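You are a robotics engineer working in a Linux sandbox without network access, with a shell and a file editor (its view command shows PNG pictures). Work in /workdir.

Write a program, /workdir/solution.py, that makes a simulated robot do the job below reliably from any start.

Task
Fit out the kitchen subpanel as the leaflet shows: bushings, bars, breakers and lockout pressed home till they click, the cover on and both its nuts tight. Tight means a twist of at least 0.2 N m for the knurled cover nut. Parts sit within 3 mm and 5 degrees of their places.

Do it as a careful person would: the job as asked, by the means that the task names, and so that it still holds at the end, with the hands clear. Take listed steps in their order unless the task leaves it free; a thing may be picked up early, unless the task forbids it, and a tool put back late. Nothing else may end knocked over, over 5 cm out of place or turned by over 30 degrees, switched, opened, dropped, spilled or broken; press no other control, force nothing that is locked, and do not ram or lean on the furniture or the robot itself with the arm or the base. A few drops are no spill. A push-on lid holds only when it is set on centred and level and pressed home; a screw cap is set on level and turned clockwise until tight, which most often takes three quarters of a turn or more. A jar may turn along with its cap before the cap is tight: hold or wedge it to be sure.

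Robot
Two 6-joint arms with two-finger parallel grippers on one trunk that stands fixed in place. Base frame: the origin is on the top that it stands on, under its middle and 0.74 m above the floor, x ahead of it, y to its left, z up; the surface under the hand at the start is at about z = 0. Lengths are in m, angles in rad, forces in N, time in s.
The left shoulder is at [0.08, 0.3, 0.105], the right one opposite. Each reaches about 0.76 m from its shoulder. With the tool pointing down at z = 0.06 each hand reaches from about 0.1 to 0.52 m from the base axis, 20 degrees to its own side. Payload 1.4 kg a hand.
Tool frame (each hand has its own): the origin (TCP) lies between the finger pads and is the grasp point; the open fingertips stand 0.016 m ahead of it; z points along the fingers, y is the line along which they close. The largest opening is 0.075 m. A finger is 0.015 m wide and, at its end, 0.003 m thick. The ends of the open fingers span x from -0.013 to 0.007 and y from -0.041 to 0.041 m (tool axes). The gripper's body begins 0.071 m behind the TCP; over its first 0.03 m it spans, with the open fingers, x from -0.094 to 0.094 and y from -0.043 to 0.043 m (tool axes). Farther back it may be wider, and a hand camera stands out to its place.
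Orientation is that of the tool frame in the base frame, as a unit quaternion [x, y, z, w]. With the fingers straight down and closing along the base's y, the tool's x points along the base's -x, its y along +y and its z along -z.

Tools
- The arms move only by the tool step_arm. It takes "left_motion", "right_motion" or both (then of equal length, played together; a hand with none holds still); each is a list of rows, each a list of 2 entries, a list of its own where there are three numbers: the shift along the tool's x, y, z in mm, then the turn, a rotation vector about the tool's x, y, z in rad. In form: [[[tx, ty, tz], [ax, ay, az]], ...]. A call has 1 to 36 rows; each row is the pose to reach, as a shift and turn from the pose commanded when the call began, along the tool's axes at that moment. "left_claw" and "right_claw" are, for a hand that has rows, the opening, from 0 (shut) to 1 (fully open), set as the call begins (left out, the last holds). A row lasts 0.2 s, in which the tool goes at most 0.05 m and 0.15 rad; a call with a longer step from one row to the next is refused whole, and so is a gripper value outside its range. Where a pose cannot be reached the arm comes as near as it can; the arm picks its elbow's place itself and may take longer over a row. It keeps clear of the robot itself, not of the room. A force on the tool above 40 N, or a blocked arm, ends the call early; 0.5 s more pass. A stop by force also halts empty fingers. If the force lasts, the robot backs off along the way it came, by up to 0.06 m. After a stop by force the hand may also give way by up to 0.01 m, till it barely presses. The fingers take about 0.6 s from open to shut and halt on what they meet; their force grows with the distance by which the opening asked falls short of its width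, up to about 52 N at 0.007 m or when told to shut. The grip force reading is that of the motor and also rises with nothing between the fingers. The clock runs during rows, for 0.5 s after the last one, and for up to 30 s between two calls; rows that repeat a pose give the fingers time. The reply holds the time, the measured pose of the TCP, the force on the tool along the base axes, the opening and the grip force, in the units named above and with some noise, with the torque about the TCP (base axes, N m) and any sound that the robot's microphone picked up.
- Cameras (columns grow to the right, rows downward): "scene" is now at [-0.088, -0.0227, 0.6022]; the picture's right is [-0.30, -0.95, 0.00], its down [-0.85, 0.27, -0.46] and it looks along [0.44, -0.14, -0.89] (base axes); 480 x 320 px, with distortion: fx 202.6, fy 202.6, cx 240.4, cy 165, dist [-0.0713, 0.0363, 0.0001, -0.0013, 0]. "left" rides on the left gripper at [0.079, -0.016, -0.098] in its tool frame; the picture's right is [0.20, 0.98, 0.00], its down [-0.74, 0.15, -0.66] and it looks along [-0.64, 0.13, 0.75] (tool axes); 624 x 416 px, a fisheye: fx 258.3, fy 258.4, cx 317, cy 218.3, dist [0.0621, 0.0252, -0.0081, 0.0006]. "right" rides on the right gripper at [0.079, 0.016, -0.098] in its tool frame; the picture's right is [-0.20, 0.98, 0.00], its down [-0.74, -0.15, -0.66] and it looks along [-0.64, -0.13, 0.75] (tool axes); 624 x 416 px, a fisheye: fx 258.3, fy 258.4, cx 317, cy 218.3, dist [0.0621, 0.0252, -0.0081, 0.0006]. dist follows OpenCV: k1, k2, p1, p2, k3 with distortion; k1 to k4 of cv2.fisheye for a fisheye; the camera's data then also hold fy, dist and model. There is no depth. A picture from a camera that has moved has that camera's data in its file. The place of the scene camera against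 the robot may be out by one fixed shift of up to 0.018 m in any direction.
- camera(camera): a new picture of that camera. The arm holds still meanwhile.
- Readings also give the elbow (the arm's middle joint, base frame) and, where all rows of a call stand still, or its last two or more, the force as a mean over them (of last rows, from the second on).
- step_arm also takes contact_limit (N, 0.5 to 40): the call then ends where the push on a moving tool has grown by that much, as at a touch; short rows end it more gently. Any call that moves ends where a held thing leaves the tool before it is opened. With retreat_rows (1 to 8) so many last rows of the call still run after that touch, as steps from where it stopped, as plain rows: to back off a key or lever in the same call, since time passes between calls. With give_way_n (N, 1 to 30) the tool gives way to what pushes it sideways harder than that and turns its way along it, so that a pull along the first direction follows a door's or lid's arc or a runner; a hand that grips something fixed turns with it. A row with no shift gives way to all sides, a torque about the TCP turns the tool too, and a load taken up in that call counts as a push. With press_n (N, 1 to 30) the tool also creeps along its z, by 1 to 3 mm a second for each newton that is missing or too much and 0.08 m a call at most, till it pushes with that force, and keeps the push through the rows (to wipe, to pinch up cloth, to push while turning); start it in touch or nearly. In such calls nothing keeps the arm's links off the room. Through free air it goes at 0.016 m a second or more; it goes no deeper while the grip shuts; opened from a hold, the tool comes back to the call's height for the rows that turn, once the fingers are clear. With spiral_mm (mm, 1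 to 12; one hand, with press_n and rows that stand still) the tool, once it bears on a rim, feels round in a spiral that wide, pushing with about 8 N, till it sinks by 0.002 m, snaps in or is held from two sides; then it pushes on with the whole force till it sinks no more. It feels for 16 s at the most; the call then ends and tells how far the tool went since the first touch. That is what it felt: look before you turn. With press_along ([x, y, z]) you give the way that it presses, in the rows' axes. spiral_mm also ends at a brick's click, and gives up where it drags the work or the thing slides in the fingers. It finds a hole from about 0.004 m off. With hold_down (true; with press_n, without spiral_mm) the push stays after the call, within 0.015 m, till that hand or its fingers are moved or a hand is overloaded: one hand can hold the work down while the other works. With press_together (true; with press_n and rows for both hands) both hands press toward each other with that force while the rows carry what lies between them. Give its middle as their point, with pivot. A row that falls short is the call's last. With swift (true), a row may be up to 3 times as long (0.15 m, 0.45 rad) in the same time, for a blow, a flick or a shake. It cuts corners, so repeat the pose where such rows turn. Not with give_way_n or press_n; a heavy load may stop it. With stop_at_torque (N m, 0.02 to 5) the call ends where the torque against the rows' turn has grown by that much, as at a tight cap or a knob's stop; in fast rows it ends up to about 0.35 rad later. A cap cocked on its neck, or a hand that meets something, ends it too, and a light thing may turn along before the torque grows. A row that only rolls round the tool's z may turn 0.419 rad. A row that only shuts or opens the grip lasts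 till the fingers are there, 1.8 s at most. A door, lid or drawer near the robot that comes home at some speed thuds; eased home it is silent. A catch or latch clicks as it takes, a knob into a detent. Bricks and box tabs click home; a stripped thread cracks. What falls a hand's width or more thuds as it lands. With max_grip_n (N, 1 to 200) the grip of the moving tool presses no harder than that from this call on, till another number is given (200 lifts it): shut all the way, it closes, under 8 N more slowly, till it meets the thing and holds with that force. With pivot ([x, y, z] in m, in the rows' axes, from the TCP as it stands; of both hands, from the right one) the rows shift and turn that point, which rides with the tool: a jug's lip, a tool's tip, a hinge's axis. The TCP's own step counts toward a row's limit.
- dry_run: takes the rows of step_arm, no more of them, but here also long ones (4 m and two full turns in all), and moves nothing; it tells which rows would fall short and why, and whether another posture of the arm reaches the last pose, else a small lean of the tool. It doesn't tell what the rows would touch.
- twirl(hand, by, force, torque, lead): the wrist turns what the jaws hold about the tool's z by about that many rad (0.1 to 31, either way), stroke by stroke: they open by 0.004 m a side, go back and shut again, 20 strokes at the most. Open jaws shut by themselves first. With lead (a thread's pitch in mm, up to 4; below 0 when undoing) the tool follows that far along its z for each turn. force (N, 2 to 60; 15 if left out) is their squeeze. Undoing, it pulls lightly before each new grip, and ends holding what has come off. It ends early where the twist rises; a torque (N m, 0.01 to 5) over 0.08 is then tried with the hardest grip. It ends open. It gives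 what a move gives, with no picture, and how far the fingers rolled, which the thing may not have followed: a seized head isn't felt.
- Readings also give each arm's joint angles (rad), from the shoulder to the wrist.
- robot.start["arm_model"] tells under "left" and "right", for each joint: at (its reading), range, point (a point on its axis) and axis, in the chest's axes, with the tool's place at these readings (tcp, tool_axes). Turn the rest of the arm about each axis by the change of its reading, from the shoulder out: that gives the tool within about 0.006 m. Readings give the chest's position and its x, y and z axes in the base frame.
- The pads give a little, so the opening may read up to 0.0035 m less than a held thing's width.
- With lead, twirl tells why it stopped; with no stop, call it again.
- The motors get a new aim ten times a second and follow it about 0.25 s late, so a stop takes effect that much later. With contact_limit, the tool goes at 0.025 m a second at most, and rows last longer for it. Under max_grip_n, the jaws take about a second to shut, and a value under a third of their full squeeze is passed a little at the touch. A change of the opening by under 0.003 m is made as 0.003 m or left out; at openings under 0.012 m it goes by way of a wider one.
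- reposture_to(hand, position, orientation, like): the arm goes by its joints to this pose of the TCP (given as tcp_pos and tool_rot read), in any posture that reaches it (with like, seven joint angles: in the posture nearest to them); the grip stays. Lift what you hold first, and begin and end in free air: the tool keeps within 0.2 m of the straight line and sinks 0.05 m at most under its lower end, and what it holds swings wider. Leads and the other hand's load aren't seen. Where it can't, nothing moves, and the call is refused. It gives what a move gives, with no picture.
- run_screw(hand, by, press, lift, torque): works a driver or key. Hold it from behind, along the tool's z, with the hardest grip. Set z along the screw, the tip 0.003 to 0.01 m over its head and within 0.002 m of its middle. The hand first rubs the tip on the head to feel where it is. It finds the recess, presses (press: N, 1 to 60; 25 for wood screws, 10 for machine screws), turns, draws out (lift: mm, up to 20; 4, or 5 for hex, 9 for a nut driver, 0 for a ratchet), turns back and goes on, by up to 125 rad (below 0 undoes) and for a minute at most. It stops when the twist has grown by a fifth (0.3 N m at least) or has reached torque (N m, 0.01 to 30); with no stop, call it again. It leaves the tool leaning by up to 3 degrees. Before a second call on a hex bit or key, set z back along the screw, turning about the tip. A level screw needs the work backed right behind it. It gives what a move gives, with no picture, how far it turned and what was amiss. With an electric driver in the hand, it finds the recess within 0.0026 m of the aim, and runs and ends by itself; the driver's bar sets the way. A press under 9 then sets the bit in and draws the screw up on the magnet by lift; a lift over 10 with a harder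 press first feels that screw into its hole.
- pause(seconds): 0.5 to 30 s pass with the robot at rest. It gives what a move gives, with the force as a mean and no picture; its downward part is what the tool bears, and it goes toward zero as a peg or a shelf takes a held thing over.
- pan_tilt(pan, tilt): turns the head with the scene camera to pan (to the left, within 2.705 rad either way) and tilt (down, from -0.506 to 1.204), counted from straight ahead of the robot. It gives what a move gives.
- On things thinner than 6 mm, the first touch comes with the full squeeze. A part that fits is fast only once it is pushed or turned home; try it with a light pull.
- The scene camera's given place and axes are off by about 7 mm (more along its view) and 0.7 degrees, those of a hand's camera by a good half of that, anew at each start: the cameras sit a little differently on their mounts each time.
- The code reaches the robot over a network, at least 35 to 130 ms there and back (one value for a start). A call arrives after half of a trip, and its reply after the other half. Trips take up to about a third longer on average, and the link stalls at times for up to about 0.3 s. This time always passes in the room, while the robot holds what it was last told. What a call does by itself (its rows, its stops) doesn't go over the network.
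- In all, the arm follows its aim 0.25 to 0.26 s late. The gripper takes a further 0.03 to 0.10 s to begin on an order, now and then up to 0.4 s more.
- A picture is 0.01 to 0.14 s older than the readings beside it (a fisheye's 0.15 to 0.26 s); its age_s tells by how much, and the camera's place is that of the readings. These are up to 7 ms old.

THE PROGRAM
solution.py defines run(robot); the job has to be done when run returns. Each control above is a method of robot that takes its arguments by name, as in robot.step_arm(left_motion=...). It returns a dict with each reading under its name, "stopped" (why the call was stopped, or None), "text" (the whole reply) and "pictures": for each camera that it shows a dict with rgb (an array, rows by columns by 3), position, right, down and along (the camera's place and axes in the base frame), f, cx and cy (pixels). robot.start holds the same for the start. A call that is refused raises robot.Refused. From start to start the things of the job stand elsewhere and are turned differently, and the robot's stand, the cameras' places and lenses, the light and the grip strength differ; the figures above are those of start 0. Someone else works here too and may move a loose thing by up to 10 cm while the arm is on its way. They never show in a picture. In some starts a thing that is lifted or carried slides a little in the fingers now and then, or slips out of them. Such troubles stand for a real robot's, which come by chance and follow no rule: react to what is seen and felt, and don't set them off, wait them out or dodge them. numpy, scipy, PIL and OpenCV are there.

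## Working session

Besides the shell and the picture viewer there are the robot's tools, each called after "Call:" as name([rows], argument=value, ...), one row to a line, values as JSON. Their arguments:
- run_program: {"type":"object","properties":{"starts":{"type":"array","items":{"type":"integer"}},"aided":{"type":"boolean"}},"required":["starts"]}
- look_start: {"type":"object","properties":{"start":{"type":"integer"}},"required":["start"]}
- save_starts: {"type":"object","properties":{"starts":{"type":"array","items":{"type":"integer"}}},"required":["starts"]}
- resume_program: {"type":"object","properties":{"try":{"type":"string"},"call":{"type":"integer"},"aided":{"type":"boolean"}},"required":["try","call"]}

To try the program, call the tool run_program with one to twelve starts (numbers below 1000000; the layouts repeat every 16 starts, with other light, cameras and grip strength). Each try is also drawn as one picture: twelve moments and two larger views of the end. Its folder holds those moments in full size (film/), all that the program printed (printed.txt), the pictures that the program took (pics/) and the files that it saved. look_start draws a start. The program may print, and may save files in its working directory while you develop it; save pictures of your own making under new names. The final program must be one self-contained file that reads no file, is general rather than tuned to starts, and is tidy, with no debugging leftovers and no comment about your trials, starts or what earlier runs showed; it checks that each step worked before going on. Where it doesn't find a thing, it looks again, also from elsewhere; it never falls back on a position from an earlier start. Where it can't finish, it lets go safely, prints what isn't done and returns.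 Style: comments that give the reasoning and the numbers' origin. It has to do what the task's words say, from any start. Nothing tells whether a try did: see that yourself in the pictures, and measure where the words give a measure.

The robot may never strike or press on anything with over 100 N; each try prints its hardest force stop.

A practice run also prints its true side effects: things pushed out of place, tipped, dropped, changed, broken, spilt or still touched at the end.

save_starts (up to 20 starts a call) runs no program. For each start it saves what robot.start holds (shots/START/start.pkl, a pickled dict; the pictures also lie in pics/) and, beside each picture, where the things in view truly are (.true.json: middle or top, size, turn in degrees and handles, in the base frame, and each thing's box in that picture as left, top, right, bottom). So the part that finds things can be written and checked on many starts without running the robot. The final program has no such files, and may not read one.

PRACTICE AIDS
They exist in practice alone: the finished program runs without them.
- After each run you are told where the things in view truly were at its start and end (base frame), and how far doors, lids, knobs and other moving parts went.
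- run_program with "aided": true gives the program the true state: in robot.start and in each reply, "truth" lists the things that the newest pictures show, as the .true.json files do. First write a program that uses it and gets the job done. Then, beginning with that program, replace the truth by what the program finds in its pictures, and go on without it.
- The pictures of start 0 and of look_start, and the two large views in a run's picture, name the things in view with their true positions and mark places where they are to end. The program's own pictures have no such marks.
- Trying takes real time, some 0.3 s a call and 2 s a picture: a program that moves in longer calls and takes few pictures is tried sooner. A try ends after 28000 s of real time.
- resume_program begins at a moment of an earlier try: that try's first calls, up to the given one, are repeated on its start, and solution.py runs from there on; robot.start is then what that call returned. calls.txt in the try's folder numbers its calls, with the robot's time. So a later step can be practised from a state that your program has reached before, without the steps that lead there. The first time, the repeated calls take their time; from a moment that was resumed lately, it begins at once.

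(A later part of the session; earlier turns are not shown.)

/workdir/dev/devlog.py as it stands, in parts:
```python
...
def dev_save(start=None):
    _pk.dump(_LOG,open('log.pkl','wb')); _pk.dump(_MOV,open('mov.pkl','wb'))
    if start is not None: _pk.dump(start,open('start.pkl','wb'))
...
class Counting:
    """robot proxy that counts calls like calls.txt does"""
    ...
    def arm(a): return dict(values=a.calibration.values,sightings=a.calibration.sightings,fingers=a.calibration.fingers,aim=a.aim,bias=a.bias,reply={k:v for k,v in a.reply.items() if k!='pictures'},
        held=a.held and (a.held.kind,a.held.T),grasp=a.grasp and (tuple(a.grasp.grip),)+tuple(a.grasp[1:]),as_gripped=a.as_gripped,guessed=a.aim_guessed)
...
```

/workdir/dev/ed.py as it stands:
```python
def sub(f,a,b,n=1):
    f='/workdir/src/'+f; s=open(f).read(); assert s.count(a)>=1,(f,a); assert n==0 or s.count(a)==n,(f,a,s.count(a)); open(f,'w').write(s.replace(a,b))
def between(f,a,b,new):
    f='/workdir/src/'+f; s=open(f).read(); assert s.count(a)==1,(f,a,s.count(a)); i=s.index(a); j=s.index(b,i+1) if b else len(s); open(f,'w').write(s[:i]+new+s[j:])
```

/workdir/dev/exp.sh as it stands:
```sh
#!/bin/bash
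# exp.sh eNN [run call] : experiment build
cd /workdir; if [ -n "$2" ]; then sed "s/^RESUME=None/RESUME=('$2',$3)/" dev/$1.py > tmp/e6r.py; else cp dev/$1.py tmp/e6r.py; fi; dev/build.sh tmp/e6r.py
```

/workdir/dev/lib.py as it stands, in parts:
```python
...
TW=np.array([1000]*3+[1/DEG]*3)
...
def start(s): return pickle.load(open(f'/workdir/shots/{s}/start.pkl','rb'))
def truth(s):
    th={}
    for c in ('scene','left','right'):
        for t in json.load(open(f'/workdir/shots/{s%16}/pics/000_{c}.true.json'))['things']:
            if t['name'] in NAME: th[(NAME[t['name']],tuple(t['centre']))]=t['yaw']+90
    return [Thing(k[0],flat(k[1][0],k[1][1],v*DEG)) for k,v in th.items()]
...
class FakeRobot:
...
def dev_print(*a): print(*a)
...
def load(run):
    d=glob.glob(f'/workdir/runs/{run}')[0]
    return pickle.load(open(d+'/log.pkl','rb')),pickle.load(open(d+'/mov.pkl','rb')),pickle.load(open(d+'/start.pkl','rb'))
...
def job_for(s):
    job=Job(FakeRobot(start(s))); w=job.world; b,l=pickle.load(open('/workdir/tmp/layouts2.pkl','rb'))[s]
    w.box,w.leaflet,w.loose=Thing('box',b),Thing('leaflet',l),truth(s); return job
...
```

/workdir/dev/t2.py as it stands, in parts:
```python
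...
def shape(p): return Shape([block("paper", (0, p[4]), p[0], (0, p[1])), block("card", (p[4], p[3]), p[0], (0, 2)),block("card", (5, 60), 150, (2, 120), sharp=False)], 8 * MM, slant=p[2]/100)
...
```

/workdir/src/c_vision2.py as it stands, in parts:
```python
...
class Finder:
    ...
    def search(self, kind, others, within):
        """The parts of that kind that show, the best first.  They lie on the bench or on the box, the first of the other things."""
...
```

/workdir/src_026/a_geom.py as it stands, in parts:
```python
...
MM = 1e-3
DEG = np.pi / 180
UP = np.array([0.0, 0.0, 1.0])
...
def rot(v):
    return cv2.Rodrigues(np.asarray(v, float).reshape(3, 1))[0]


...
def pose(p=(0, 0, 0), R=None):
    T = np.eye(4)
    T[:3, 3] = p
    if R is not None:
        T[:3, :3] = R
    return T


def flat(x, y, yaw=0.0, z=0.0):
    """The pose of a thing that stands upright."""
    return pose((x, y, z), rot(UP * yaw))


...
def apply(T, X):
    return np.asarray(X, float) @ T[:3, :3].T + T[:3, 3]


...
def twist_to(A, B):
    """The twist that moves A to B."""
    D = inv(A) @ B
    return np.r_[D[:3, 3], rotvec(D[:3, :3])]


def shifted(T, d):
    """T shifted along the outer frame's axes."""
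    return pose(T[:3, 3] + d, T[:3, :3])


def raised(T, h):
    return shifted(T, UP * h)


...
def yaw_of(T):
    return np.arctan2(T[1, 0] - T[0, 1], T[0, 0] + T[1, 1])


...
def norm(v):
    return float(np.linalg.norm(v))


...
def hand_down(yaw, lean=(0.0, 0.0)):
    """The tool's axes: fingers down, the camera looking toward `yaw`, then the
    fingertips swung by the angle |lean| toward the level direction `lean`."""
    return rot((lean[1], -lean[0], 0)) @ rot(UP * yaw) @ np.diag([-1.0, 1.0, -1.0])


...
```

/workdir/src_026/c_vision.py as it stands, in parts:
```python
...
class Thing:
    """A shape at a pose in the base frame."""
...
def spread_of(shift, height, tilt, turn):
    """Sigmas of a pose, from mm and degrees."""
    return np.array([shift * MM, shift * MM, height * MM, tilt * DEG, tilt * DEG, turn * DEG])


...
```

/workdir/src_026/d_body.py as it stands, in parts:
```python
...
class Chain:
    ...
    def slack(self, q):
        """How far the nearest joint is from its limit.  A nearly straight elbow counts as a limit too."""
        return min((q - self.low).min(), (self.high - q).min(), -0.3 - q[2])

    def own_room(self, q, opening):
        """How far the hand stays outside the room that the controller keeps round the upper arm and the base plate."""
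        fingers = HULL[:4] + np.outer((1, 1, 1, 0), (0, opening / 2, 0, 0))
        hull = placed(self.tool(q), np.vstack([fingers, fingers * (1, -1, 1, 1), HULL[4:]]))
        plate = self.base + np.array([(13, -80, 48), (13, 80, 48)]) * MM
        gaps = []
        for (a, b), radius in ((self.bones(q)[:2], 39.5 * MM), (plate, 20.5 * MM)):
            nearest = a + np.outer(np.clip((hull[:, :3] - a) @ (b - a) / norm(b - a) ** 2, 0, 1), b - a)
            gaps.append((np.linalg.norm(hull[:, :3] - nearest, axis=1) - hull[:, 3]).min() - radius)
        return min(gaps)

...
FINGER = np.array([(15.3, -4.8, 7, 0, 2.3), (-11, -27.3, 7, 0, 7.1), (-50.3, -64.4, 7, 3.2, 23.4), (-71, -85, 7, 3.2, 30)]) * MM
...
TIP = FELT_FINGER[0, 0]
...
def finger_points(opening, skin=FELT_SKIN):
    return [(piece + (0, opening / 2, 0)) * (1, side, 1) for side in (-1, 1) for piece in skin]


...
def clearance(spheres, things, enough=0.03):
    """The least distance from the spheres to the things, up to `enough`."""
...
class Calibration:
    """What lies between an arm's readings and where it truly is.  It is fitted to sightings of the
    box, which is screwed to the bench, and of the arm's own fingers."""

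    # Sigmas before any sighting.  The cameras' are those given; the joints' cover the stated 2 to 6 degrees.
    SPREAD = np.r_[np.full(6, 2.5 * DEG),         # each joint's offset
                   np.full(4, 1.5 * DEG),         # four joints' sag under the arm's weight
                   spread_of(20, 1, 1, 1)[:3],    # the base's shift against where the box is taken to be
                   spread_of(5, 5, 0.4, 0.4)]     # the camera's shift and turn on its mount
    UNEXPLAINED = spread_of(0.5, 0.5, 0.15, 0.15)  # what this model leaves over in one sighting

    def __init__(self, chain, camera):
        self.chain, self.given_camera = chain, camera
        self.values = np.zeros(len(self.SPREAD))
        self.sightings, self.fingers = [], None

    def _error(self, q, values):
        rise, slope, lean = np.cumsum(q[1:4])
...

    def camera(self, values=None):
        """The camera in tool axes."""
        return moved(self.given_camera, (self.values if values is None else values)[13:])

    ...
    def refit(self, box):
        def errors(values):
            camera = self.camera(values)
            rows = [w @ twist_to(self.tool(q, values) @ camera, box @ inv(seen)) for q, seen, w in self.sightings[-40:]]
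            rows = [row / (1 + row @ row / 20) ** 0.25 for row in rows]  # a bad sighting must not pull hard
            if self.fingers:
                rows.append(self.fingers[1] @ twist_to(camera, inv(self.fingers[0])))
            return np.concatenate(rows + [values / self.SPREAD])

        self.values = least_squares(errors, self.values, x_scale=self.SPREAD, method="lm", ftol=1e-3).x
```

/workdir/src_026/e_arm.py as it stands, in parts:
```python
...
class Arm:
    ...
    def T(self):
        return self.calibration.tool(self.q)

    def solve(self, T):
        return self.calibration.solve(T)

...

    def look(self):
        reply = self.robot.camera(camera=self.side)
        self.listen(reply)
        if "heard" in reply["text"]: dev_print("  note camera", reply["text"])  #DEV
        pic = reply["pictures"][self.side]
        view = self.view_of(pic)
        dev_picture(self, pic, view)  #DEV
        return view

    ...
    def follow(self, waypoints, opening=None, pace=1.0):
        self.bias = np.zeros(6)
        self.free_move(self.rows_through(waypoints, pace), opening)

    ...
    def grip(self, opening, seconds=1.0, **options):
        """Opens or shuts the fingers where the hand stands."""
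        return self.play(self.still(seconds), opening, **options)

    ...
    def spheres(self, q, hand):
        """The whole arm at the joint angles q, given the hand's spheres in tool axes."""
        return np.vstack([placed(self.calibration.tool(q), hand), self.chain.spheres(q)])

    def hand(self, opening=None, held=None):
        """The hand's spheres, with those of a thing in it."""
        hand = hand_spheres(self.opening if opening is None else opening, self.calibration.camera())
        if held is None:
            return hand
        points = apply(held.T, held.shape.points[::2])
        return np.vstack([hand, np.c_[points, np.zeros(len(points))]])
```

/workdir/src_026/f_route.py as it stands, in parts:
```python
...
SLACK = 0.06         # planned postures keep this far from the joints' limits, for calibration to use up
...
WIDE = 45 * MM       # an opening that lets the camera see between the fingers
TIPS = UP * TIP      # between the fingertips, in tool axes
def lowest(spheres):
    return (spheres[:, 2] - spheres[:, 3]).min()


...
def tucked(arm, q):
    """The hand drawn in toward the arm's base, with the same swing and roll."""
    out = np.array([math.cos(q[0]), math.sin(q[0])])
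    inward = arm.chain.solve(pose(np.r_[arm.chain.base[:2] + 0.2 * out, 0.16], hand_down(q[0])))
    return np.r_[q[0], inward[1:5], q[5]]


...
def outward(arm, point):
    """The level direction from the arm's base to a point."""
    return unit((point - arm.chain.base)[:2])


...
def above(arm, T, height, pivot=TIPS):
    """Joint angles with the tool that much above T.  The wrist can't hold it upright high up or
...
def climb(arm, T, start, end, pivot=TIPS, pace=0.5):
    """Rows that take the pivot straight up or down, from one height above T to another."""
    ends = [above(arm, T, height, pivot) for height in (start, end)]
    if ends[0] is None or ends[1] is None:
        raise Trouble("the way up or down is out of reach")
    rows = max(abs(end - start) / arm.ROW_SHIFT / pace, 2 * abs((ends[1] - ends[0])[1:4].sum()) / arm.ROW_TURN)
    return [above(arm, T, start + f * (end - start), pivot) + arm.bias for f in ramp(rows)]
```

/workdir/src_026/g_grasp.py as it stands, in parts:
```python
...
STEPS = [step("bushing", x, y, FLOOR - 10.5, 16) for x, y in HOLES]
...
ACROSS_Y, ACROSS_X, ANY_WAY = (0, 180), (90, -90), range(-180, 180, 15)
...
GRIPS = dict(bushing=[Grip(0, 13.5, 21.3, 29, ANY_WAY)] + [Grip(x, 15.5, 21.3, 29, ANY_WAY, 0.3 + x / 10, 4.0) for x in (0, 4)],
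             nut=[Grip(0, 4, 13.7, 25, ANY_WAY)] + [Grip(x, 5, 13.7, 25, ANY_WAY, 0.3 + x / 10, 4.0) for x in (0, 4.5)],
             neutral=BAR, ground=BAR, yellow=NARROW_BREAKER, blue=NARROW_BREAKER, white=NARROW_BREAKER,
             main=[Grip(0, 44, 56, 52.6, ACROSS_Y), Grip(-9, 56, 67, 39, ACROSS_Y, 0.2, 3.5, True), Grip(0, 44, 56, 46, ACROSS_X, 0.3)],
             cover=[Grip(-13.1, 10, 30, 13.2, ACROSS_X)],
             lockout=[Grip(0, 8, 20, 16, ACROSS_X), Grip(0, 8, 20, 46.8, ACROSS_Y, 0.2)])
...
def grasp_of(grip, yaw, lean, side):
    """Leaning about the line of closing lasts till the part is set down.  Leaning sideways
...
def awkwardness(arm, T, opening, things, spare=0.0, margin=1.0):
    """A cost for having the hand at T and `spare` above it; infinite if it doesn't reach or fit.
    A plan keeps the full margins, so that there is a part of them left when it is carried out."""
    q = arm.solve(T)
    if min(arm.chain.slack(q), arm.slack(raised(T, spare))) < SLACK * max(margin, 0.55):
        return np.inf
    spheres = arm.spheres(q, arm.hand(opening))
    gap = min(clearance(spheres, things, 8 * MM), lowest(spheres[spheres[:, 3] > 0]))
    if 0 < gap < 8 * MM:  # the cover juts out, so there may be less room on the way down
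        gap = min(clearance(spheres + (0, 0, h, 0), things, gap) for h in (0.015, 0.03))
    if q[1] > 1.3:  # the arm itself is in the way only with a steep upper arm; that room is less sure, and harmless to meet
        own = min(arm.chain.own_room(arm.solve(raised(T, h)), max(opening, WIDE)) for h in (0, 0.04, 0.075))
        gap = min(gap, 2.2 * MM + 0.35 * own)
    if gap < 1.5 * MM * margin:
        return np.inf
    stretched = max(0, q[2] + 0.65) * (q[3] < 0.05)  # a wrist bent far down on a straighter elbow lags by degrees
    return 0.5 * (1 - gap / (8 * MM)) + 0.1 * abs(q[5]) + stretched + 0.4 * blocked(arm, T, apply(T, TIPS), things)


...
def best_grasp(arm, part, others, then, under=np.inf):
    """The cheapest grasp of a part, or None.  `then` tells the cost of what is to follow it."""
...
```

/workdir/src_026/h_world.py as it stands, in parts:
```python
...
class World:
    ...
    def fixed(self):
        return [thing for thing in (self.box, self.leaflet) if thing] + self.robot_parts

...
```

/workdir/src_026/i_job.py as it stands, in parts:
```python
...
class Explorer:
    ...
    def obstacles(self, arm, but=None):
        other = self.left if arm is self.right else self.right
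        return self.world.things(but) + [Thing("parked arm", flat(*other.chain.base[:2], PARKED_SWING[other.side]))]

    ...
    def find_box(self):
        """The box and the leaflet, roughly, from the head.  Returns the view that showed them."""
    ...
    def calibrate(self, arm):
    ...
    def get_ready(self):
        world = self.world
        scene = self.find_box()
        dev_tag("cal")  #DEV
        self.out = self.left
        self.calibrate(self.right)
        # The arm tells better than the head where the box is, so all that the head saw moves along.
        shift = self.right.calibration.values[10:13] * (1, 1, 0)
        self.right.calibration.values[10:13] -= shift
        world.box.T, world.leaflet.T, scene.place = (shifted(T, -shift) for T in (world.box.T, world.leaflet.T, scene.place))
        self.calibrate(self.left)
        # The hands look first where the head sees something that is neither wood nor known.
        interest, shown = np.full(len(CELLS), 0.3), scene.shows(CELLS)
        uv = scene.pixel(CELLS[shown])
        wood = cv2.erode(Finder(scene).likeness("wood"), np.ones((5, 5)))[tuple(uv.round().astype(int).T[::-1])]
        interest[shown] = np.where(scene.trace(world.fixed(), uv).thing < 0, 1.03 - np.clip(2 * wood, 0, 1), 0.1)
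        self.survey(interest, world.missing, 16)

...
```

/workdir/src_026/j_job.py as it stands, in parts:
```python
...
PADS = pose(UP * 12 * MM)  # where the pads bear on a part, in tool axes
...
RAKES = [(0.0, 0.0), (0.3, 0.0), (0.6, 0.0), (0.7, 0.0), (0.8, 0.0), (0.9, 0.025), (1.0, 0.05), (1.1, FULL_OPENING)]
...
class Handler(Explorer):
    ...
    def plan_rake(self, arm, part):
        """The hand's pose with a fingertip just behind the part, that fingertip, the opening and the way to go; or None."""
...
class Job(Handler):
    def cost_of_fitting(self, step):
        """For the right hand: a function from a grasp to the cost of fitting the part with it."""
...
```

```bash
cd /workdir/dev && cat > t80.py <<'E'
from lib import *
S=pickle.load(open('../tmp/cal_set.pkl','rb'))
for e in S:
    s=int(e['run'].split('start')[1]); tr=truth(s); mov=pickle.load(open(f"../runs/{e['run']}/mov.pkl",'rb')); e['grips']=[]
    for m in mov:
        if m['tag']=='pick' and m['args'].get('max_grip_n')==200:
            P=apply(m['T'],PADS[:3,3]); t=min([t for t in tr if t.kind in('bushing','nut')],key=lambda t:norm((t.T[:3,3]-P)[:2]))
            if norm((t.T[:3,3]-P)[:2]+e['off'])<0.02 and P[2]<0.03: e['grips'].append((m['side'],m['q'],t.T[:3,3]))
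pickle.dump(S,open('../tmp/cal_set.pkl','wb'))
class Cal2(Calibration):
    def tool(self,q,values=None):
        values=self.values if values is None else values
        return shifted(self.chain.tool(q+self._error(q,values)),self.shift(values))
    def shift(self,values):
        return values[10:13]+self.P-self.chain.tool(self.q0+self._error(self.q0,values))[:3,3]
    def _error(self,q,values): return Calibration._error(self,q,values+self.MEAN)
def trial(name,new,joints=(2.5,)*6,sag=1.5,mean=(0,0,0,0),ref=(0.3,-0.03),lsig=3,zs=1.5):
    R={'left':[],'right':[]}; F=[]; P=[]
    for e in S:
        box=e['box'].copy()
        for side in ('right','left'):
            a=Arm(FakeRobot(e['st']),side); c=a.calibration
            if new:
                c.__class__=Cal2; c.P=a.chain.base+(ref[0],ref[1]*(1 if side=='right' else -1),0.05); c.q0=a.chain.solve(pose(c.P,hand_down(0))); c.MEAN=np.r_[np.zeros(6),np.array(mean)*DEG,np.zeros(9)]
                c.SPREAD=Calibration.SPREAD.copy(); c.SPREAD[:6]=np.array(joints)*DEG; c.SPREAD[6:10]=sag*DEG; c.SPREAD[10:13]=np.array([20,20,zs] if side=='right' else [lsig,lsig,zs])*MM
            sg,c.fingers,_=e['arms'][side]; c.sightings=sg[:4]; c.refit(box)
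            if side=='right':
                sh=c.values[10:13]*(1,1,0); c.values[10:13]-=sh; box=shifted(box,-sh); F.append((box[:2,3]-e['box'][:2,3]+e['off'])*1000)
                P+=[twist_to(box,c.tool(q)@c.camera()@seen)*TW for q,seen,w in sg[4:]]
            R[side]+=[(apply(c.tool(q),PADS[:3,3])-X)[:2]*1000 for sd,q,X in e['grips'] if sd==side]
    f=lambda v:'%s±%s'%(np.mean(v,0).round(1),np.std(v,0).round(1))
    print(name,'| frame',f(F),'| right',f(R['right']),'| left',len(R['left']),f(R['left']),'| pred',np.percentile(np.abs(P),75,axis=0).round(2))
trial('old',False); trial('ref',True); trial('ref+joints',True,(1,0.8,0.8,2.5,2.5,2.5)); trial('ref+joints+sag',True,(1,0.8,0.8,2.5,2.5,2.5),0.6,(-0.4,0,-1.1,-0.8))
trial('tighter',True,(0.6,0.5,0.5,2.5,2.5,2.5),0.4,(-0.4,0,-1.1,-0.8)); trial('ref .33,0',True,(1,0.8,0.8,2.5,2.5,2.5),0.6,(-0.4,0,-1.1,-0.8),(0.33,0))
E
python t80.py
```

```text
old | frame [2.9 1.7]±[10.   2.9] | right [2.7 1.5]±[9.9 3.4] | left 18 [-2.3  0.9]±[8.  4.8] | pred [1.21 1.2  0.87 0.24 0.4  0.23]
ref | frame [1.1 0.4]±[1.3 1.7] | right [0.2 0.1]±[2.7 2.9] | left 18 [-0.8 -2.1]±[3.1 4.7] | pred [1.37 1.14 0.85 0.22 0.51 0.22]
ref+joints | frame [1.3 0.8]±[1.5 1.9] | right [-0.1  0.1]±[2.4 2.5] | left 18 [-1.  -1.8]±[2.9 4.8] | pred [1.28 1.12 0.89 0.21 0.49 0.22]
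ref+joints+sag | frame [1.4 0.7]±[1.6 2.1] | right [-0.1  0. ]±[2.4 2.3] | left 18 [-1.3 -1.8]±[2.7 4.7] | pred [1.13 1.02 0.7  0.21 0.46 0.22]
tighter | frame [1.6 1.2]±[1.9 2.2] | right [-0.5  0.1]±[2.3 2.3] | left 18 [-1.2 -1.2]±[2.7 4.6] | pred [1.17 1.21 0.7  0.22 0.45 0.22]
ref .33,0 | frame [1.5 0.3]±[1.7 2.4] | right [ 0.1 -0.4]±[2.5 2.4] | left 18 [-1.3 -1.9]±[2.7 4.4] | pred [1.13 1.02 0.69 0.21 0.46 0.22]
```

```bash
cd /workdir/dev && cat > /tmp/p1.py <<'E'
from ed import *
between('d_body.py','    # Sigmas before any sighting.','    UNEXPLAINED','''    # What to expect before any sighting, and the sigmas.  The cameras' are those given; the others are
    # measured: nearly all of the stated 2 to 6 degrees is in the wrist, and the sag is the same in both arms.
    EXPECTED = np.r_[np.zeros(6), np.array([-0.4, 0, -1.1, -0.8]) * DEG, np.zeros(9)]
    SPREAD = np.r_[np.array([1, 0.8, 0.8, 2.5, 2.5, 2.5]) * DEG,  # each joint's offset
                   np.full(4, 0.6 * DEG),                         # four joints' sag under the arm's weight
                   spread_of(3, 1.5, 1, 1)[:3],                   # a shift of the whole; the sigma is that of drift()
                   spread_of(5, 5, 0.4, 0.4)]                     # the camera's shift and turn on its mount
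''')
sub('d_body.py','''        self.values = np.zeros(len(self.SPREAD))
''','''        self.values, self.spread = self.EXPECTED.copy(), self.SPREAD.copy()
        self.ahead = chain.solve(pose(chain.base + (0.31, 0, 0.05), hand_down(0)))
''')
sub('d_body.py','''    def camera(self, values=None):''','''    def drift(self, values=None):
        """How far the tool is from its reading straight ahead of the shoulder, where the readings are truest."""
        return (self.tool(self.ahead, values) - self.chain.tool(self.ahead))[:3, 3]

    def camera(self, values=None):''')
sub('d_body.py','''            return np.concatenate(rows + [values / self.SPREAD])
''','''            return np.concatenate(rows + [(np.r_[values[:10], self.drift(values), values[13:]] - self.EXPECTED) / self.spread])
''')
sub('i_job.py','''        self.calibrate(self.right)
        # The arm tells better than the head where the box is, so all that the head saw moves along.
        shift = self.right.calibration.values[10:13] * (1, 1, 0)
''','''        # The arm tells better than the head where the box is, so all that the head saw moves along.
        self.right.calibration.spread[10:12] = 20 * MM
        self.calibrate(self.right)
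        shift = self.right.calibration.drift() * (1, 1, 0)
''')
E
cat ed.py; PYTHONPATH=. python /tmp/p1.py; grep -n "UNEXPLAINED =" -B8 ../src/d_body.py | head -14
cat > t81.py <<'E'
from lib import *
# own room at the seats
worst={}
for s in range(16):
    job=job_for(s); arm=job.right; w=job.world
    for k,step in enumerate(STEPS):
        g=GRIPS[step.kind][0]
        for yaw in (g.yaws if g.yaws is not ANY_WAY else (0,)):
            T=w.box.T@step.seat@grasp_of(g,yaw*DEG,0,0).hold
            if arm.slack(T)<0.03: continue
            o=min(arm.chain.own_room(above(arm,T,h),WIDE) for h in step.stops)
            worst[k,step.kind,yaw]=min(worst.get((k,step.kind,yaw),1),o)
    print(s,w.box.T[:2,3],round(yaw_of(w.box.T)/DEG),end='; ')
print({k:round(v*1000) for k,v in worst.items() if v<0.05})
E
python t81.py
```

```text
def sub(f,a,b,n=1):
    f='/workdir/src/'+f; s=open(f).read(); assert s.count(a)>=1,(f,a); assert n==0 or s.count(a)==n,(f,a,s.count(a)); open(f,'w').write(s.replace(a,b))
def between(f,a,b,new):
    f='/workdir/src/'+f; s=open(f).read(); assert s.count(a)==1,(f,a,s.count(a)); i=s.index(a); j=s.index(b,i+1) if b else len(s); open(f,'w').write(s[:i]+new+s[j:])
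149-
150-    # What to expect before any sighting, and the sigmas.  The cameras' are those given; the others are
151-    # measured: nearly all of the stated 2 to 6 degrees is in the wrist, and the sag is the same in both arms.
152-    EXPECTED = np.r_[np.zeros(6), np.array([-0.4, 0, -1.1, -0.8]) * DEG, np.zeros(9)]
153-    SPREAD = np.r_[np.array([1, 0.8, 0.8, 2.5, 2.5, 2.5]) * DEG,  # each joint's offset
154-                   np.full(4, 0.6 * DEG),                         # four joints' sag under the arm's weight
155-                   spread_of(3, 1.5, 1, 1)[:3],                   # a shift of the whole; the sigma is that of drift()
156-                   spread_of(5, 5, 0.4, 0.4)]                     # the camera's shift and turn on its mount
157:    UNEXPLAINED = spread_of(0.5, 0.5, 0.15, 0.15)  # what this model leaves over in one sighting
0 [ 0.329 -0.15 ] 0; 1 [ 0.329 -0.2  ] 0; 2 [ 0.329 -0.2  ] 0; 3 [ 0.329 -0.2  ] 0; 4 [ 0.329 -0.2  ] 0; 5 [ 0.329 -0.2  ] 0; 6 [ 0.3 -0.3] 0; 7 [ 0.329 -0.2  ] 0; 8 [ 0.329 -0.2  ] 0; 9 [ 0.329 -0.2  ] 0; 10 [ 0.281 -0.15 ] 0; 11 [ 0.329 -0.15 ] 0; 12 [ 0.329 -0.2  ] 0; 13 [ 0.329 -0.2  ] 0; 14 [ 0.329 -0.2  ] 0; 15 [ 0.329 -0.2  ] 0; {(1, 'bushing', 0): 28, (2, 'bushing', 0): 15, (3, 'bushing', 0): 35, (15, 'nut', 0): 49}
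```

```bash
cd /workdir/dev && cat > /tmp/p1.py <<'E'
from ed import *
between('f_route.py','def above(','def climb(','''def above(arm, T, height, pivot=TIPS):
    """Joint angles with the tool that much above T.  The wrist can't hold it upright high up or far out, so it is
    leaned outward about `pivot` (tool axes) as far as need be.  By the arm's own shoulder the way bends outward."""
    swing = arm.solve(T)[0]
    out = np.array([math.cos(swing), math.sin(swing), 0])
    for aside in np.arange(0, 1.5 * height + 0.1 * MM, 3 * MM):
        point = apply(T, pivot) + UP * height + out * aside
        turns = (rot(lean * np.cross(out, UP)) @ T[:3, :3] for lean in np.arange(0, 1, 0.015))
        q = next((q for R in turns if arm.chain.slack(q := arm.solve(pose(point - R @ pivot, R))) > SLACK / 2), None)
        if q is None or arm.chain.own_room(q, max(arm.opening, WIDE)) > min(0.3 * height, 18 * MM):
            break
    return q


''')
E
PYTHONPATH=. python /tmp/p1.py
cat > e14.py <<'E'
import traceback
def run(robot):
    job=Job(Counting(robot)); _JOB[0]=job; job.dev_things=lambda: []
    arm=job.right; ch=arm.chain; rng=np.random.default_rng(int(abs(robot.start['right_tcp_pos'][0])*1e4)); out=[]
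    try:
        job.find_box(); job.out=job.left; arm.calibration.spread[10:12]=20*MM; job.calibrate(arm)
        arm.calibration.values[10:13]-=arm.calibration.drift()*(1,1,0)
        arm.follow([tucked(arm,np.r_[-0.5,np.zeros(5)])+(0,-0.3,0.3,0,0,0)])
        for opening in (0.045,0.0,0.075):
            arm.grip(opening); n=0
            while n<(220 if opening<0.07 else 60):
                sw=rng.uniform(-1.0,0.8); o=np.array([np.cos(sw),np.sin(sw)]); z=rng.uniform(0.015,0.05) if rng.random()<0.65 else rng.uniform(0.05,0.14)
                R=hand_down(sw+rng.uniform(-2,2),rng.uniform(-0.9,0.3)*o+rng.uniform(-0.6,0.6)*o[::-1]*(-1,1))
                at=lambda r: pose(np.r_[ch.base[:2]+r*o,z],R)
                for r in np.arange(0.3,0.03,-0.005):
                    if ch.own_room(ch.solve(at(r)),opening)<0.02: break
                Ts=[at(x) for x in r-np.arange(30)*0.002 if x>0.02]; Ts=[T for k,T in enumerate(Ts) if all(ch.slack(ch.solve(S))>0.02 for S in Ts[:k+1])]
                if len(Ts)<15 or r>0.16 or ch.slack(ch.solve(at(r+0.03)))<0.02: continue
                Ts=[at(r+0.03)]+Ts
                try: text=robot.dry_run(right_motion=[[list(t[:3]/MM),list(t[3:])] for t in (twist_to(arm.aim,T) for T in Ts)])['text']
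                except robot.Refused as e: text='REFUSED '+str(e)
                out.append((opening,Ts,text)); n+=1
    except Exception: dev_print(traceback.format_exc())
    _pk.dump((arm.calibration.values,out),open('dry.pkl','wb')); dev_save(job.robot.start)
E
cd .. && dev/exp.sh e14; grep -l "dry.pkl" dev/t*.py
```

```text
dev/t30.py
dev/t31.py
dev/t39.py
```

Call:
run_program(starts=[203,211])

```text
start 203: the program ran to its end; ended at 93 s after 513 calls; force stops 0; side effects: none; picture: runs/027_start203/film.png
truly, at the start (base frame, m): subpanel cover middle [0.27, 0.202, 0.015], turned -86.0 degrees; cable bushing middle [0.162, -0.234, 0.011], turned -86.0 degrees; cable bushing middle [0.261, -0.362, 0.011], turned -81.0 degrees; cable bushing middle [0.157, -0.465, 0.011], turned -85.0 degrees; cable bushing middle [0.24, -0.548, 0.011], turned -113.0 degrees; white neutral bar middle [0.421, 0.047, 0.011], turned -97.0 degrees; green ground bar middle [0.504, 0.088, 0.011], turned -114.0 degrees; wide main breaker middle [0.44, -0.365, 0.034], turned -67.0 degrees; yellow topped breaker middle [0.314, -0.496, 0.034], turned -85.0 degrees; blue topped breaker middle [0.336, -0.377, 0.034], turned -95.0 degrees; white topped breaker middle [0.426, -0.568, 0.034], turned -61.0 degrees; yellow topped breaker middle [0.423, -0.47, 0.034], turned -103.0 degrees; yellow topped breaker middle [0.331, -0.568, 0.034], turned -88.0 degrees; blue topped breaker middle [0.322, -0.442, 0.034], turned -89.0 degrees; knurled cover nut middle [0.607, -0.021, 0.007], turned -111.0 degrees; knurled cover nut middle [0.561, 0.064, 0.007], turned -67.0 degrees
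truly, at the end (base frame, m): subpanel cover middle [0.27, 0.202, 0.015], turned -86.0 degrees; cable bushing middle [0.162, -0.234, 0.011], turned -86.0 degrees; cable bushing middle [0.261, -0.362, 0.011], turned -81.0 degrees; cable bushing middle [0.157, -0.465, 0.011], turned -85.0 degrees; cable bushing middle [0.24, -0.548, 0.011], turned -113.0 degrees; white neutral bar middle [0.421, 0.047, 0.011], turned -97.0 degrees; green ground bar middle [0.504, 0.088, 0.011], turned -114.0 degrees; wide main breaker middle [0.44, -0.365, 0.034], turned -67.0 degrees; yellow topped breaker middle [0.314, -0.496, 0.034], turned -85.0 degrees; blue topped breaker middle [0.336, -0.377, 0.034], turned -95.0 degrees; white topped breaker middle [0.426, -0.568, 0.034], turned -61.0 degrees; yellow topped breaker middle [0.423, -0.47, 0.034], turned -103.0 degrees; yellow topped breaker middle [0.331, -0.568, 0.034], turned -88.0 degrees; blue topped breaker middle [0.322, -0.442, 0.034], turned -89.0 degrees; knurled cover nut middle [0.607, -0.021, 0.007], turned -111.0 degrees; knurled cover nut middle [0.561, 0.064, 0.007], turned -67.0 degrees

start 211: the program ran to its end; ended at 58 s after 513 calls; force stops 0; side effects: none; picture: runs/027_start211/film.png
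truly, at the start (base frame, m): subpanel cover middle [0.279, 0.16, 0.015], turned -79.0 degrees; cable bushing middle [0.199, -0.358, 0.011], turned -83.0 degrees; cable bushing middle [0.172, -0.46, 0.011], turned -80.0 degrees; cable bushing middle [0.241, -0.462, 0.011], turned -70.0 degrees; cable bushing middle [0.17, -0.535, 0.011], turned -72.0 degrees; white neutral bar middle [0.456, -0.031, 0.011], turned -124.0 degrees; green ground bar middle [0.46, 0.202, 0.011], turned -90.0 degrees; wide main breaker middle [0.471, -0.376, 0.034], turned -97.0 degrees; yellow topped breaker middle [0.323, -0.524, 0.034], turned -87.0 degrees; blue topped breaker middle [0.351, -0.394, 0.034], turned -115.0 degrees; white topped breaker middle [0.418, -0.603, 0.034], turned -129.0 degrees; yellow topped breaker middle [0.476, -0.479, 0.034], turned -66.0 degrees; yellow topped breaker middle [0.322, -0.596, 0.034], turned -89.0 degrees; blue topped breaker middle [0.338, -0.449, 0.034], turned -91.0 degrees; knurled cover nut middle [0.554, 0.054, 0.007], turned -120.0 degrees; knurled cover nut middle [0.649, 0.005, 0.007], turned -60.0 degrees
truly, at the end (base frame, m): subpanel cover middle [0.279, 0.16, 0.015], turned -79.0 degrees; cable bushing middle [0.199, -0.358, 0.011], turned -83.0 degrees; cable bushing middle [0.172, -0.46, 0.011], turned -80.0 degrees; cable bushing middle [0.241, -0.462, 0.011], turned -70.0 degrees; cable bushing middle [0.17, -0.535, 0.011], turned -72.0 degrees; white neutral bar middle [0.456, -0.031, 0.011], turned -124.0 degrees; green ground bar middle [0.46, 0.202, 0.011], turned -90.0 degrees; wide main breaker middle [0.471, -0.376, 0.034], turned -97.0 degrees; yellow topped breaker middle [0.323, -0.524, 0.034], turned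 -87.0 degrees; blue topped breaker middle [0.351, -0.394, 0.034], turned -115.0 degrees; white topped breaker middle [0.418, -0.603, 0.034], turned -129.0 degrees; yellow topped breaker middle [0.476, -0.479, 0.034], turned -66.0 degrees; yellow topped breaker middle [0.322, -0.596, 0.034], turned -89.0 degrees; blue topped breaker middle [0.338, -0.449, 0.034], turned -91.0 degrees; knurled cover nut middle [0.554, 0.054, 0.007], turned -120.0 degrees; knurled cover nut middle [0.649, 0.005, 0.007], turned -60.0 degrees
```

```bash
cd /workdir/dev && cat > t82.py <<'E'
from lib import *
import re
D=[]
for run in ('027_start203','027_start211'):
    vals,out=pickle.load(open(f'../runs/{run}/dry.pkl','rb')); st=pickle.load(open(f'../runs/{run}/start.pkl','rb'))
    a=Arm(FakeRobot(st),'right'); c=a.calibration; c.values=vals; ch=a.chain
    print(run,(vals[:10]/DEG).round(1),vals[10:13])
    R=[]
    for op,Ts,text in out:
        m=re.search(r'row (\d+): the arm would meet the robot',text)
        if not m or int(m.group(1))<2: continue
        k=int(m.group(1))-1
        # short by >= ~4 mm is what gets told
        sb=float(re.search(r'short by ([\d.]+) m',text).group(1))
        T=Ts[k]; q=ch.solve(T); qt=ch.solve(c.tool(q))
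        R.append((op,ch.own_room(q,op)*1000,ch.own_room(qt,op)*1000,sb*1000)); D.append((run,op,q,qt,sb))
    R=np.array(R); print(len(out),len(R),'reach',sum('every row' in o[2] for o in out),'short by',np.percentile(R[:,3],(5,50,95)))
    for op in (0.045,0,0.075):
        r=R[R[:,0]==op]; print(op,len(r),'read',np.percentile(r[:,1],(2,10,50,90,98)).round(1),'true',np.percentile(r[:,2],(2,10,50,90,98)).round(1))
pickle.dump(D,open('../tmp/dry2.pkl','wb'))
E
python t82.py
```

```text
027_start203 [ 0.2  0.1 -0.3 -4.6  0.4 -0.5 -0.6 -0.  -0.8 -0.4] [ 0.021 -0.003 -0.002]
500 472 reach 17 short by [3. 4. 5.]
0.045 208 read [-12.2 -10.   -3.3   0.8   3.2] true [-6.5 -4.1  2.4  9.  13.2]
0 205 read [-12.7  -8.6  -3.6   0.2   4.9] true [-7.  -4.1  1.9  7.8 11. ]
0.075 59 read [-11.8  -7.9  -2.8   0.5   3.4] true [-5.5 -3.3  2.2 12.  15.9]
027_start211 [ 0.3  0.2  0.5  3.2  1.8 -1.3 -0.3 -0.1 -0.9 -0.4] [-0.016 -0.008  0.001]
500 477 reach 12 short by [3. 4. 5.]
0.045 206 read [-12.7  -9.5  -3.4   0.7   4.5] true [-20.9 -15.6  -4.8   3.4   6.8]
0 213 read [-13.4  -8.6  -3.5   0.3   2.6] true [-20.4 -13.9  -6.7   2.9   9.1]
0.075 58 read [-11.2  -6.2  -3.1   1.3   2.7] true [-19.1 -10.6  -4.6   6.1  10.6]
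```

```bash
cd /workdir/dev && cat > /tmp/p1.py <<'E'
from ed import *
sub('e_arm.py','''    def look(self):''','''    def own_room(self, q, opening):
        """The hand's room by its own arm: as the controller reckons it from the readings, and as it truly is."""
        read = self.chain.own_room(q, opening)
        return read if read > 0.03 else min(read, self.chain.own_room(self.chain.solve(self.calibration.tool(q)), opening))

    def look(self):''')
sub('f_route.py','arm.chain.own_room(','arm.own_room(',2)
between('g_grasp.py','    if q[1] > 1.3:','    stretched =','''    own = min(arm.own_room(arm.solve(raised(T, h)), opening) - 0.3 * h for h in (0, 0.014)) if q[1] > 1.2 else np.inf
    if gap < 1.5 * MM * margin or own < 3 * MM * margin:
        return np.inf
    tight = 0.5 * (1 - gap / (8 * MM)) + max(0, 1 - own / (14 * MM))
''')
sub('g_grasp.py','return 0.5 * (1 - gap / (8 * MM)) + 0.1','return tight + 0.1')
E
PYTHONPATH=. python /tmp/p1.py
cat > t83.py <<'E'
from lib import *
job=job_for(1); w=job.world; arm=job.right
for a in job.arms: a.calibration.values[:]=0; a.opening=0.045
for kind in sys.argv[1:]:
    step=next(s for s in STEPS if s.kind==kind); then=job.cost_of_fitting(step); t0=time.time()
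    print(kind)
    for x in (0.115,0.125,0.135,0.145,0.16,0.175):
        row=''
        for y in np.arange(-0.42,-0.17,0.02):
            out=''
            for yaw in ((0,) if kind in('bushing','nut') else (0,45,90,135)):
                part=Thing(kind,flat(x,y,yaw*DEG)); w.loose=[part]
                body=np.c_[apply(part.T,part.shape.points),np.zeros(len(part.shape.points))]
                if clearance(body,w.fixed())<0.005: out+='.'; continue
                g=best_grasp(arm,part,job.obstacles(arm,part),ferrying)
                if g: out+=str(min(9,int((g.cost-0.8)*5)))
                elif best_grasp(job.left,part,job.obstacles(job.left,part),ferrying): out+='L'
                else: out+='r' if job.plan_rake(arm,part) else 'X'
            row+=out+' '
        print(' ',x,row,flush=True)
    print(round(time.time()-t0))
E
python t83.py bushing nut & python t83.py lockout; wait
```

```text
lockout
  0.115 3536 r..9 r... X... .... .... .... .... .... X... L... L6.. 6231 
bushing
  0.115 2 7 r X X . . . X X 7 2 0 
  0.125 1 2 9 r X X . X X r 3 0 0 
  0.125 1403 3929 8r5r 9r8r X..X X... X... X... XX.. rrrX 9r4r 4625 3302 
  0.135 0 0 6 7 7 8 X X r 6 1 0 0 
  0.145 0 0 3 3 3 4 9 X 9 3 1 0 0 
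  0.16 0 0 0 0 1 2 7 6 4 0 0 0 0 
  0.175 0 0 0 0 0 2 4 5 2 0 0 0 0 
  0.135 0300 3714 5835 7879 98rr XX.X XX.X XX.X 9r8r 795r 5629 3405 1002 
117
nut
  0.115 1 7 r r X . . . X r 8 2 0 
  0.125 0 1 9 r X X . X X r 5 0 0 
  0.145 0200 0410 1533 3676 65r8 96rX XXXX XXXX 8X9r 4639 3408 1006 1003 
  0.135 0 1 6 7 7 9 X X r 5 2 0 0 
  0.145 0 0 2 2 4 4 X X r 4 1 0 0 
  0.16 0100 0210 0320 1344 2377 64rX 7XrX 6X8X 475r 1418 1205 1003 0001 
  0.16 0 0 0 0 1 2 7 X 6 2 0 0 0 
  0.175 0 0 0 0 0 2 5 5 2 0 0 0 0 
142
  0.175 0100 0100 0110 0121 1245 23r6 45X7 36XX 156X 0227 0014 0012 0011 
270
```

```bash
cd /workdir/dev && cat > t84.py <<'E'
from lib import *
job=job_for(1); w=job.world; arm=job.right; w.loose=[]
for a in job.arms: a.calibration.values[:]=0; a.opening=0.045
for P in ((0.115,-0.29),(0.115,-0.31),(0.125,-0.27),(0.11,-0.33),(0.11,-0.26),(0.135,-0.28)):
  for arm in job.arms:
    ok=[]
    for yaw,d,lean in itertools.product(range(-180,180,15),range(-180,180,15),(0.3,0.5,0.7,0.85,1.0,1.15)):
        R=hand_down(yaw*DEG,lean*np.array([np.cos(d*DEG),np.sin(d*DEG)]))
        for op in (0,0.03,0.075):
            f=np.vstack(finger_points(op)); f=f[f[:,2]>0.017]; tip=f[(f@R.T)[:,2].argmin()]
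            T=pose(np.r_[P,0.01]-R@tip,R)
            if arm.slack(T)<SLACK: break
            c=awkwardness(arm,T,op,job.obstacles(arm),10*MM)
            if c<np.inf: ok.append((round(arm.own_room(arm.solve(T),op)*1000),yaw,d,lean,op)); break
    print(P,arm.side,len(ok),sorted(ok,reverse=True)[:7])
    if ok: print('   lean dirs',sorted(set(o[2] for o in ok)),'yaws',sorted(set(o[1] for o in ok)))
E
python t84.py; grep -n "def hand_down" -A8 ../src/a_geom.py
```

```text
(0.115, -0.29) right 1 [(8, 120, -150, 0.7, 0)]
   lean dirs [-150] yaws [120]
(0.115, -0.29) left 1 [(315, 0, -90, 1.0, 0)]
   lean dirs [-90] yaws [0]
(0.115, -0.31) right 8 [(18, 30, 105, 1.0, 0), (16, -105, 150, 0.85, 0), (12, -105, 150, 0.7, 0), (10, 30, 105, 0.85, 0), (10, -90, 135, 0.7, 0), (8, -120, 150, 0.7, 0), (6, 0, 90, 1.0, 0)]
   lean dirs [90, 105, 135, 150] yaws [-120, -105, -90, 0, 15, 30]
(0.115, -0.31) left 0 []
(0.125, -0.27) right 23 [(17, 135, -165, 0.7, 0), (14, -75, -120, 0.7, 0), (13, -60, -105, 0.7, 0), (12, 90, -135, 0.5, 0), (12, 15, -105, 0.5, 0), (11, 120, -150, 0.5, 0), (11, 120, -165, 0.5, 0)]
   lean dirs [-165, -150, -135, -120, -105, -90, -75] yaws [-75, -60, -45, -30, 0, 15, 30, 90, 105, 120, 135, 150]
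(0.125, -0.27) left 5 [(316, 15, -75, 1.0, 0), (314, 15, -90, 0.85, 0), (313, 0, -90, 1.0, 0.03), (310, 0, -90, 0.85, 0), (301, -75, -105, 1.0, 0)]
   lean dirs [-105, -90, -75] yaws [-75, 0, 15]
(0.11, -0.33) right 8 [(15, 30, 120, 1.0, 0), (14, 45, 120, 0.85, 0), (14, 30, 105, 1.0, 0), (12, 45, 120, 0.7, 0), (12, 30, 105, 0.85, 0), (8, 30, 105, 0.7, 0), (-2, -60, 120, 0.85, 0)]
   lean dirs [105, 120, 135] yaws [-60, -45, 30, 45]
(0.11, -0.33) left 0 []
(0.11, -0.26) right 4 [(6, 0, -90, 1.0, 0), (-8, 150, -120, 1.0, 0), (-12, 90, -90, 0.85, 0.075), (-16, 75, -105, 0.85, 0)]
   lean dirs [-120, -105, -90] yaws [0, 75, 90, 150]
(0.11, -0.26) left 11 [(316, 30, -75, 0.85, 0), (315, 15, -90, 0.85, 0), (310, 15, -90, 0.7, 0), (310, 0, -90, 1.0, 0), (306, -15, -90, 1.0, 0), (299, -90, -120, 1.0, 0), (290, -45, -90, 1.15, 0)]
   lean dirs [-150, -120, -105, -90, -75] yaws [-135, -90, -60, -45, -15, 0, 15, 30]
(0.135, -0.28) right 24 [(18, -135, 135, 1.0, 0), (15, -60, -105, 0.7, 0), (14, 15, -90, 0.7, 0), (14, -45, -90, 0.85, 0), (14, -135, 135, 0.85, 0), (13, 15, -90, 0.85, 0.075), (13, 0, -75, 0.85, 0)]
   lean dirs [-180, -150, -135, -120, -105, -90, -75, 105, 120, 135, 150] yaws [-135, -75, -60, -45, -30, -15, 0, 15, 45, 90, 105, 120, 150]
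(0.135, -0.28) left 1 [(318, 15, -75, 1.0, 0)]
   lean dirs [-75] yaws [15]
102:def hand_down(yaw, lean=(0.0, 0.0)):
103-    """The tool's axes: fingers down, the camera looking toward `yaw`, then the
104-    fingertips swung by the angle |lean| toward the level direction `lean`."""
105-    return rot((lean[1], -lean[0], 0)) @ rot(UP * yaw) @ np.diag([-1.0, 1.0, -1.0])
106-
107-
108-def facing(T):
109-    """The yaw toward which the camera of a tool at T looks."""
110-    return yaw_of(T @ pose(R=hand_down(0)))
```

```bash
cd /workdir/dev && cat > t85.py <<'E'
from lib import *
job=job_for(1); w=job.world; arm=job.right; w.loose=[]
for a in job.arms: a.calibration.values[:]=0; a.opening=0.045
def why(T,op):
    q=arm.solve(T); sp=arm.spheres(q,arm.hand(op))
    if min(arm.chain.slack(q),arm.slack(raised(T,0.01)))<SLACK: return 'j%d'%np.minimum(q-arm.chain.low,arm.chain.high-q).argmin()
    if lowest(sp[sp[:,3]>0])<0.0015: return 'lo'
    for t in job.obstacles(arm):
        if clearance(sp,[t])<0.0015: return t.kind[:2]
    return '..' if awkwardness(arm,T,op,job.obstacles(arm),0.01)<np.inf else 'ow'
for P in ((0.135,-0.28),(0.135,-0.30)):
    part=Thing('bushing',flat(*P)); body=apply(part.T,part.shape.points)
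    for b in (-135,-120,-105,-90,-75,75,90,105,120,135):
        back=rot(UP*b*DEG)[:,0]; behind=part.middle+back*(((body-part.middle)@back).max()+5*MM); behind[2]=body[:,2].max()-4*MM; s=''
        for side in (1,-1):
            for lean,opening in RAKES[2:]:
                R=hand_down(b*DEG+side*np.pi/2,lean*back[:2]); tip=np.array([0,-np.sign(R[2,1])*(opening/2+FINGER[0,4]),TIP]); T=pose(behind-R@tip,R)
                s+=''.join(why(shifted(T,-back*d),opening) for d in (0,0.03,0.06))+' '
            s+='| '
        print(P,'%4d'%b,s)
E
python t85.py
```

```text
(0.135, -0.28) -135 bobobo bobobo boboj3 j3j3j3 j3j3j3 j3j3j3 | pebobo owbobo boboj3 j3j3j3 j3j3j3 j3j3j3 | 
(0.135, -0.28) -120 bobobo bobobo bobobo boj3j3 j3j3j3 j3j3j3 | peow.. peow.. owowbo j3j3j3 j3j3j3 j3j3j3 | 
(0.135, -0.28) -105 bobobo bobobo bobobo boboj3 j3j3j3 j3j3j3 | pepeow peow.. peow.. j3j3j3 j3j3j3 j3j3j3 | 
(0.135, -0.28)  -90 bobobo bobobo bobobo boboj3 boj3j3 j3j3j3 | pepeow pepeow pepeow j3j3j3 j3j3j3 j3j3j3 | 
(0.135, -0.28)  -75 pe.... pe.... ow.... owow.. owj3j3 j3j3j3 | j3pepe j3pepe pepeow j3j3j3 j3j3j3 j3j3j3 | 
(0.135, -0.28)   75 j3j3j3 j3j3pe j3pepe j3j3j3 j3j3j3 j3j3j3 | pepepe pepepe pepeow pepeow pepeow pej3j3 | 
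(0.135, -0.28)   90 j3j3pe j3pepe j3pepe j3j3j3 j3j3j3 j3j3j3 | pepeow bope.. bope.. bope.. bopej3 boj3j3 | 
(0.135, -0.28)  105 j3pepe j3pepe pepeow j3j3j3 j3j3j3 j3j3j3 | bobo.. bobo.. bobo.. bobo.. boj3j3 j3j3j3 | 
(0.135, -0.28)  120 pepe.. pepe.. pepe.. j3j3j3 j3j3j3 j3j3j3 | bobobo bobobo bobobo boboj3 boj3j3 j3j3j3 | 
(0.135, -0.28)  135 pepe.. peow.. pe..bo j3j3j3 j3j3j3 j3j3j3 | bobobo bobobo bobobo boboj3 j3j3j3 j3j3j3 | 
(0.135, -0.3) -135 bobobo bobobo bobobo boj3j3 j3j3j3 j3j3j3 | pebobo pebobo bobobo j3j3j3 j3j3j3 j3j3j3 | 
(0.135, -0.3) -120 bobobo bobobo bobobo boboj3 j3j3j3 j3j3j3 | pepe.. peow.. peowbo j3j3j3 j3j3j3 j3j3j3 | 
(0.135, -0.3) -105 bobobo bobobo bobobo boboj3 boj3j3 j3j3j3 | j3peow pepeow pepeow j3j3j3 j3j3j3 j3j3j3 | 
(0.135, -0.3)  -90 bobobo bobobo bobobo bobobo boj3j3 j3j3j3 | j3pepe j3pepe pepeow j3j3j3 j3j3j3 j3j3j3 | 
(0.135, -0.3)  -75 peow.. peowow peowow peowow peowj3 pej3j3 | j3j3pe j3pepe j3pepe j3j3j3 j3j3j3 j3j3j3 | 
(0.135, -0.3)   75 j3j3pe j3pepe j3pepe j3j3j3 j3j3j3 j3j3j3 | pepeow pepeow pepeow pepeow pepej3 pej3j3 | 
(0.135, -0.3)   90 j3pepe j3pepe pepeow j3j3j3 j3j3j3 j3j3j3 | pepe.. peow.. pe.... peow.. pej3j3 j3j3j3 | 
(0.135, -0.3)  105 j3peow pepeow pepeow j3j3j3 j3j3j3 j3j3j3 | bobo.. bobo.. bobo.. boboj3 boj3j3 j3j3j3 | 
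(0.135, -0.3)  120 pepe.. peow.. peow.. j3j3j3 j3j3j3 j3j3j3 | bobobo bobobo bobobo boboj3 j3j3j3 j3j3j3 | 
(0.135, -0.3)  135 pe.... pe.... pe.... j3j3j3 j3j3j3 j3j3j3 | bobobo bobobo bobobo boj3j3 j3j3j3 j3j3j3 | 
```

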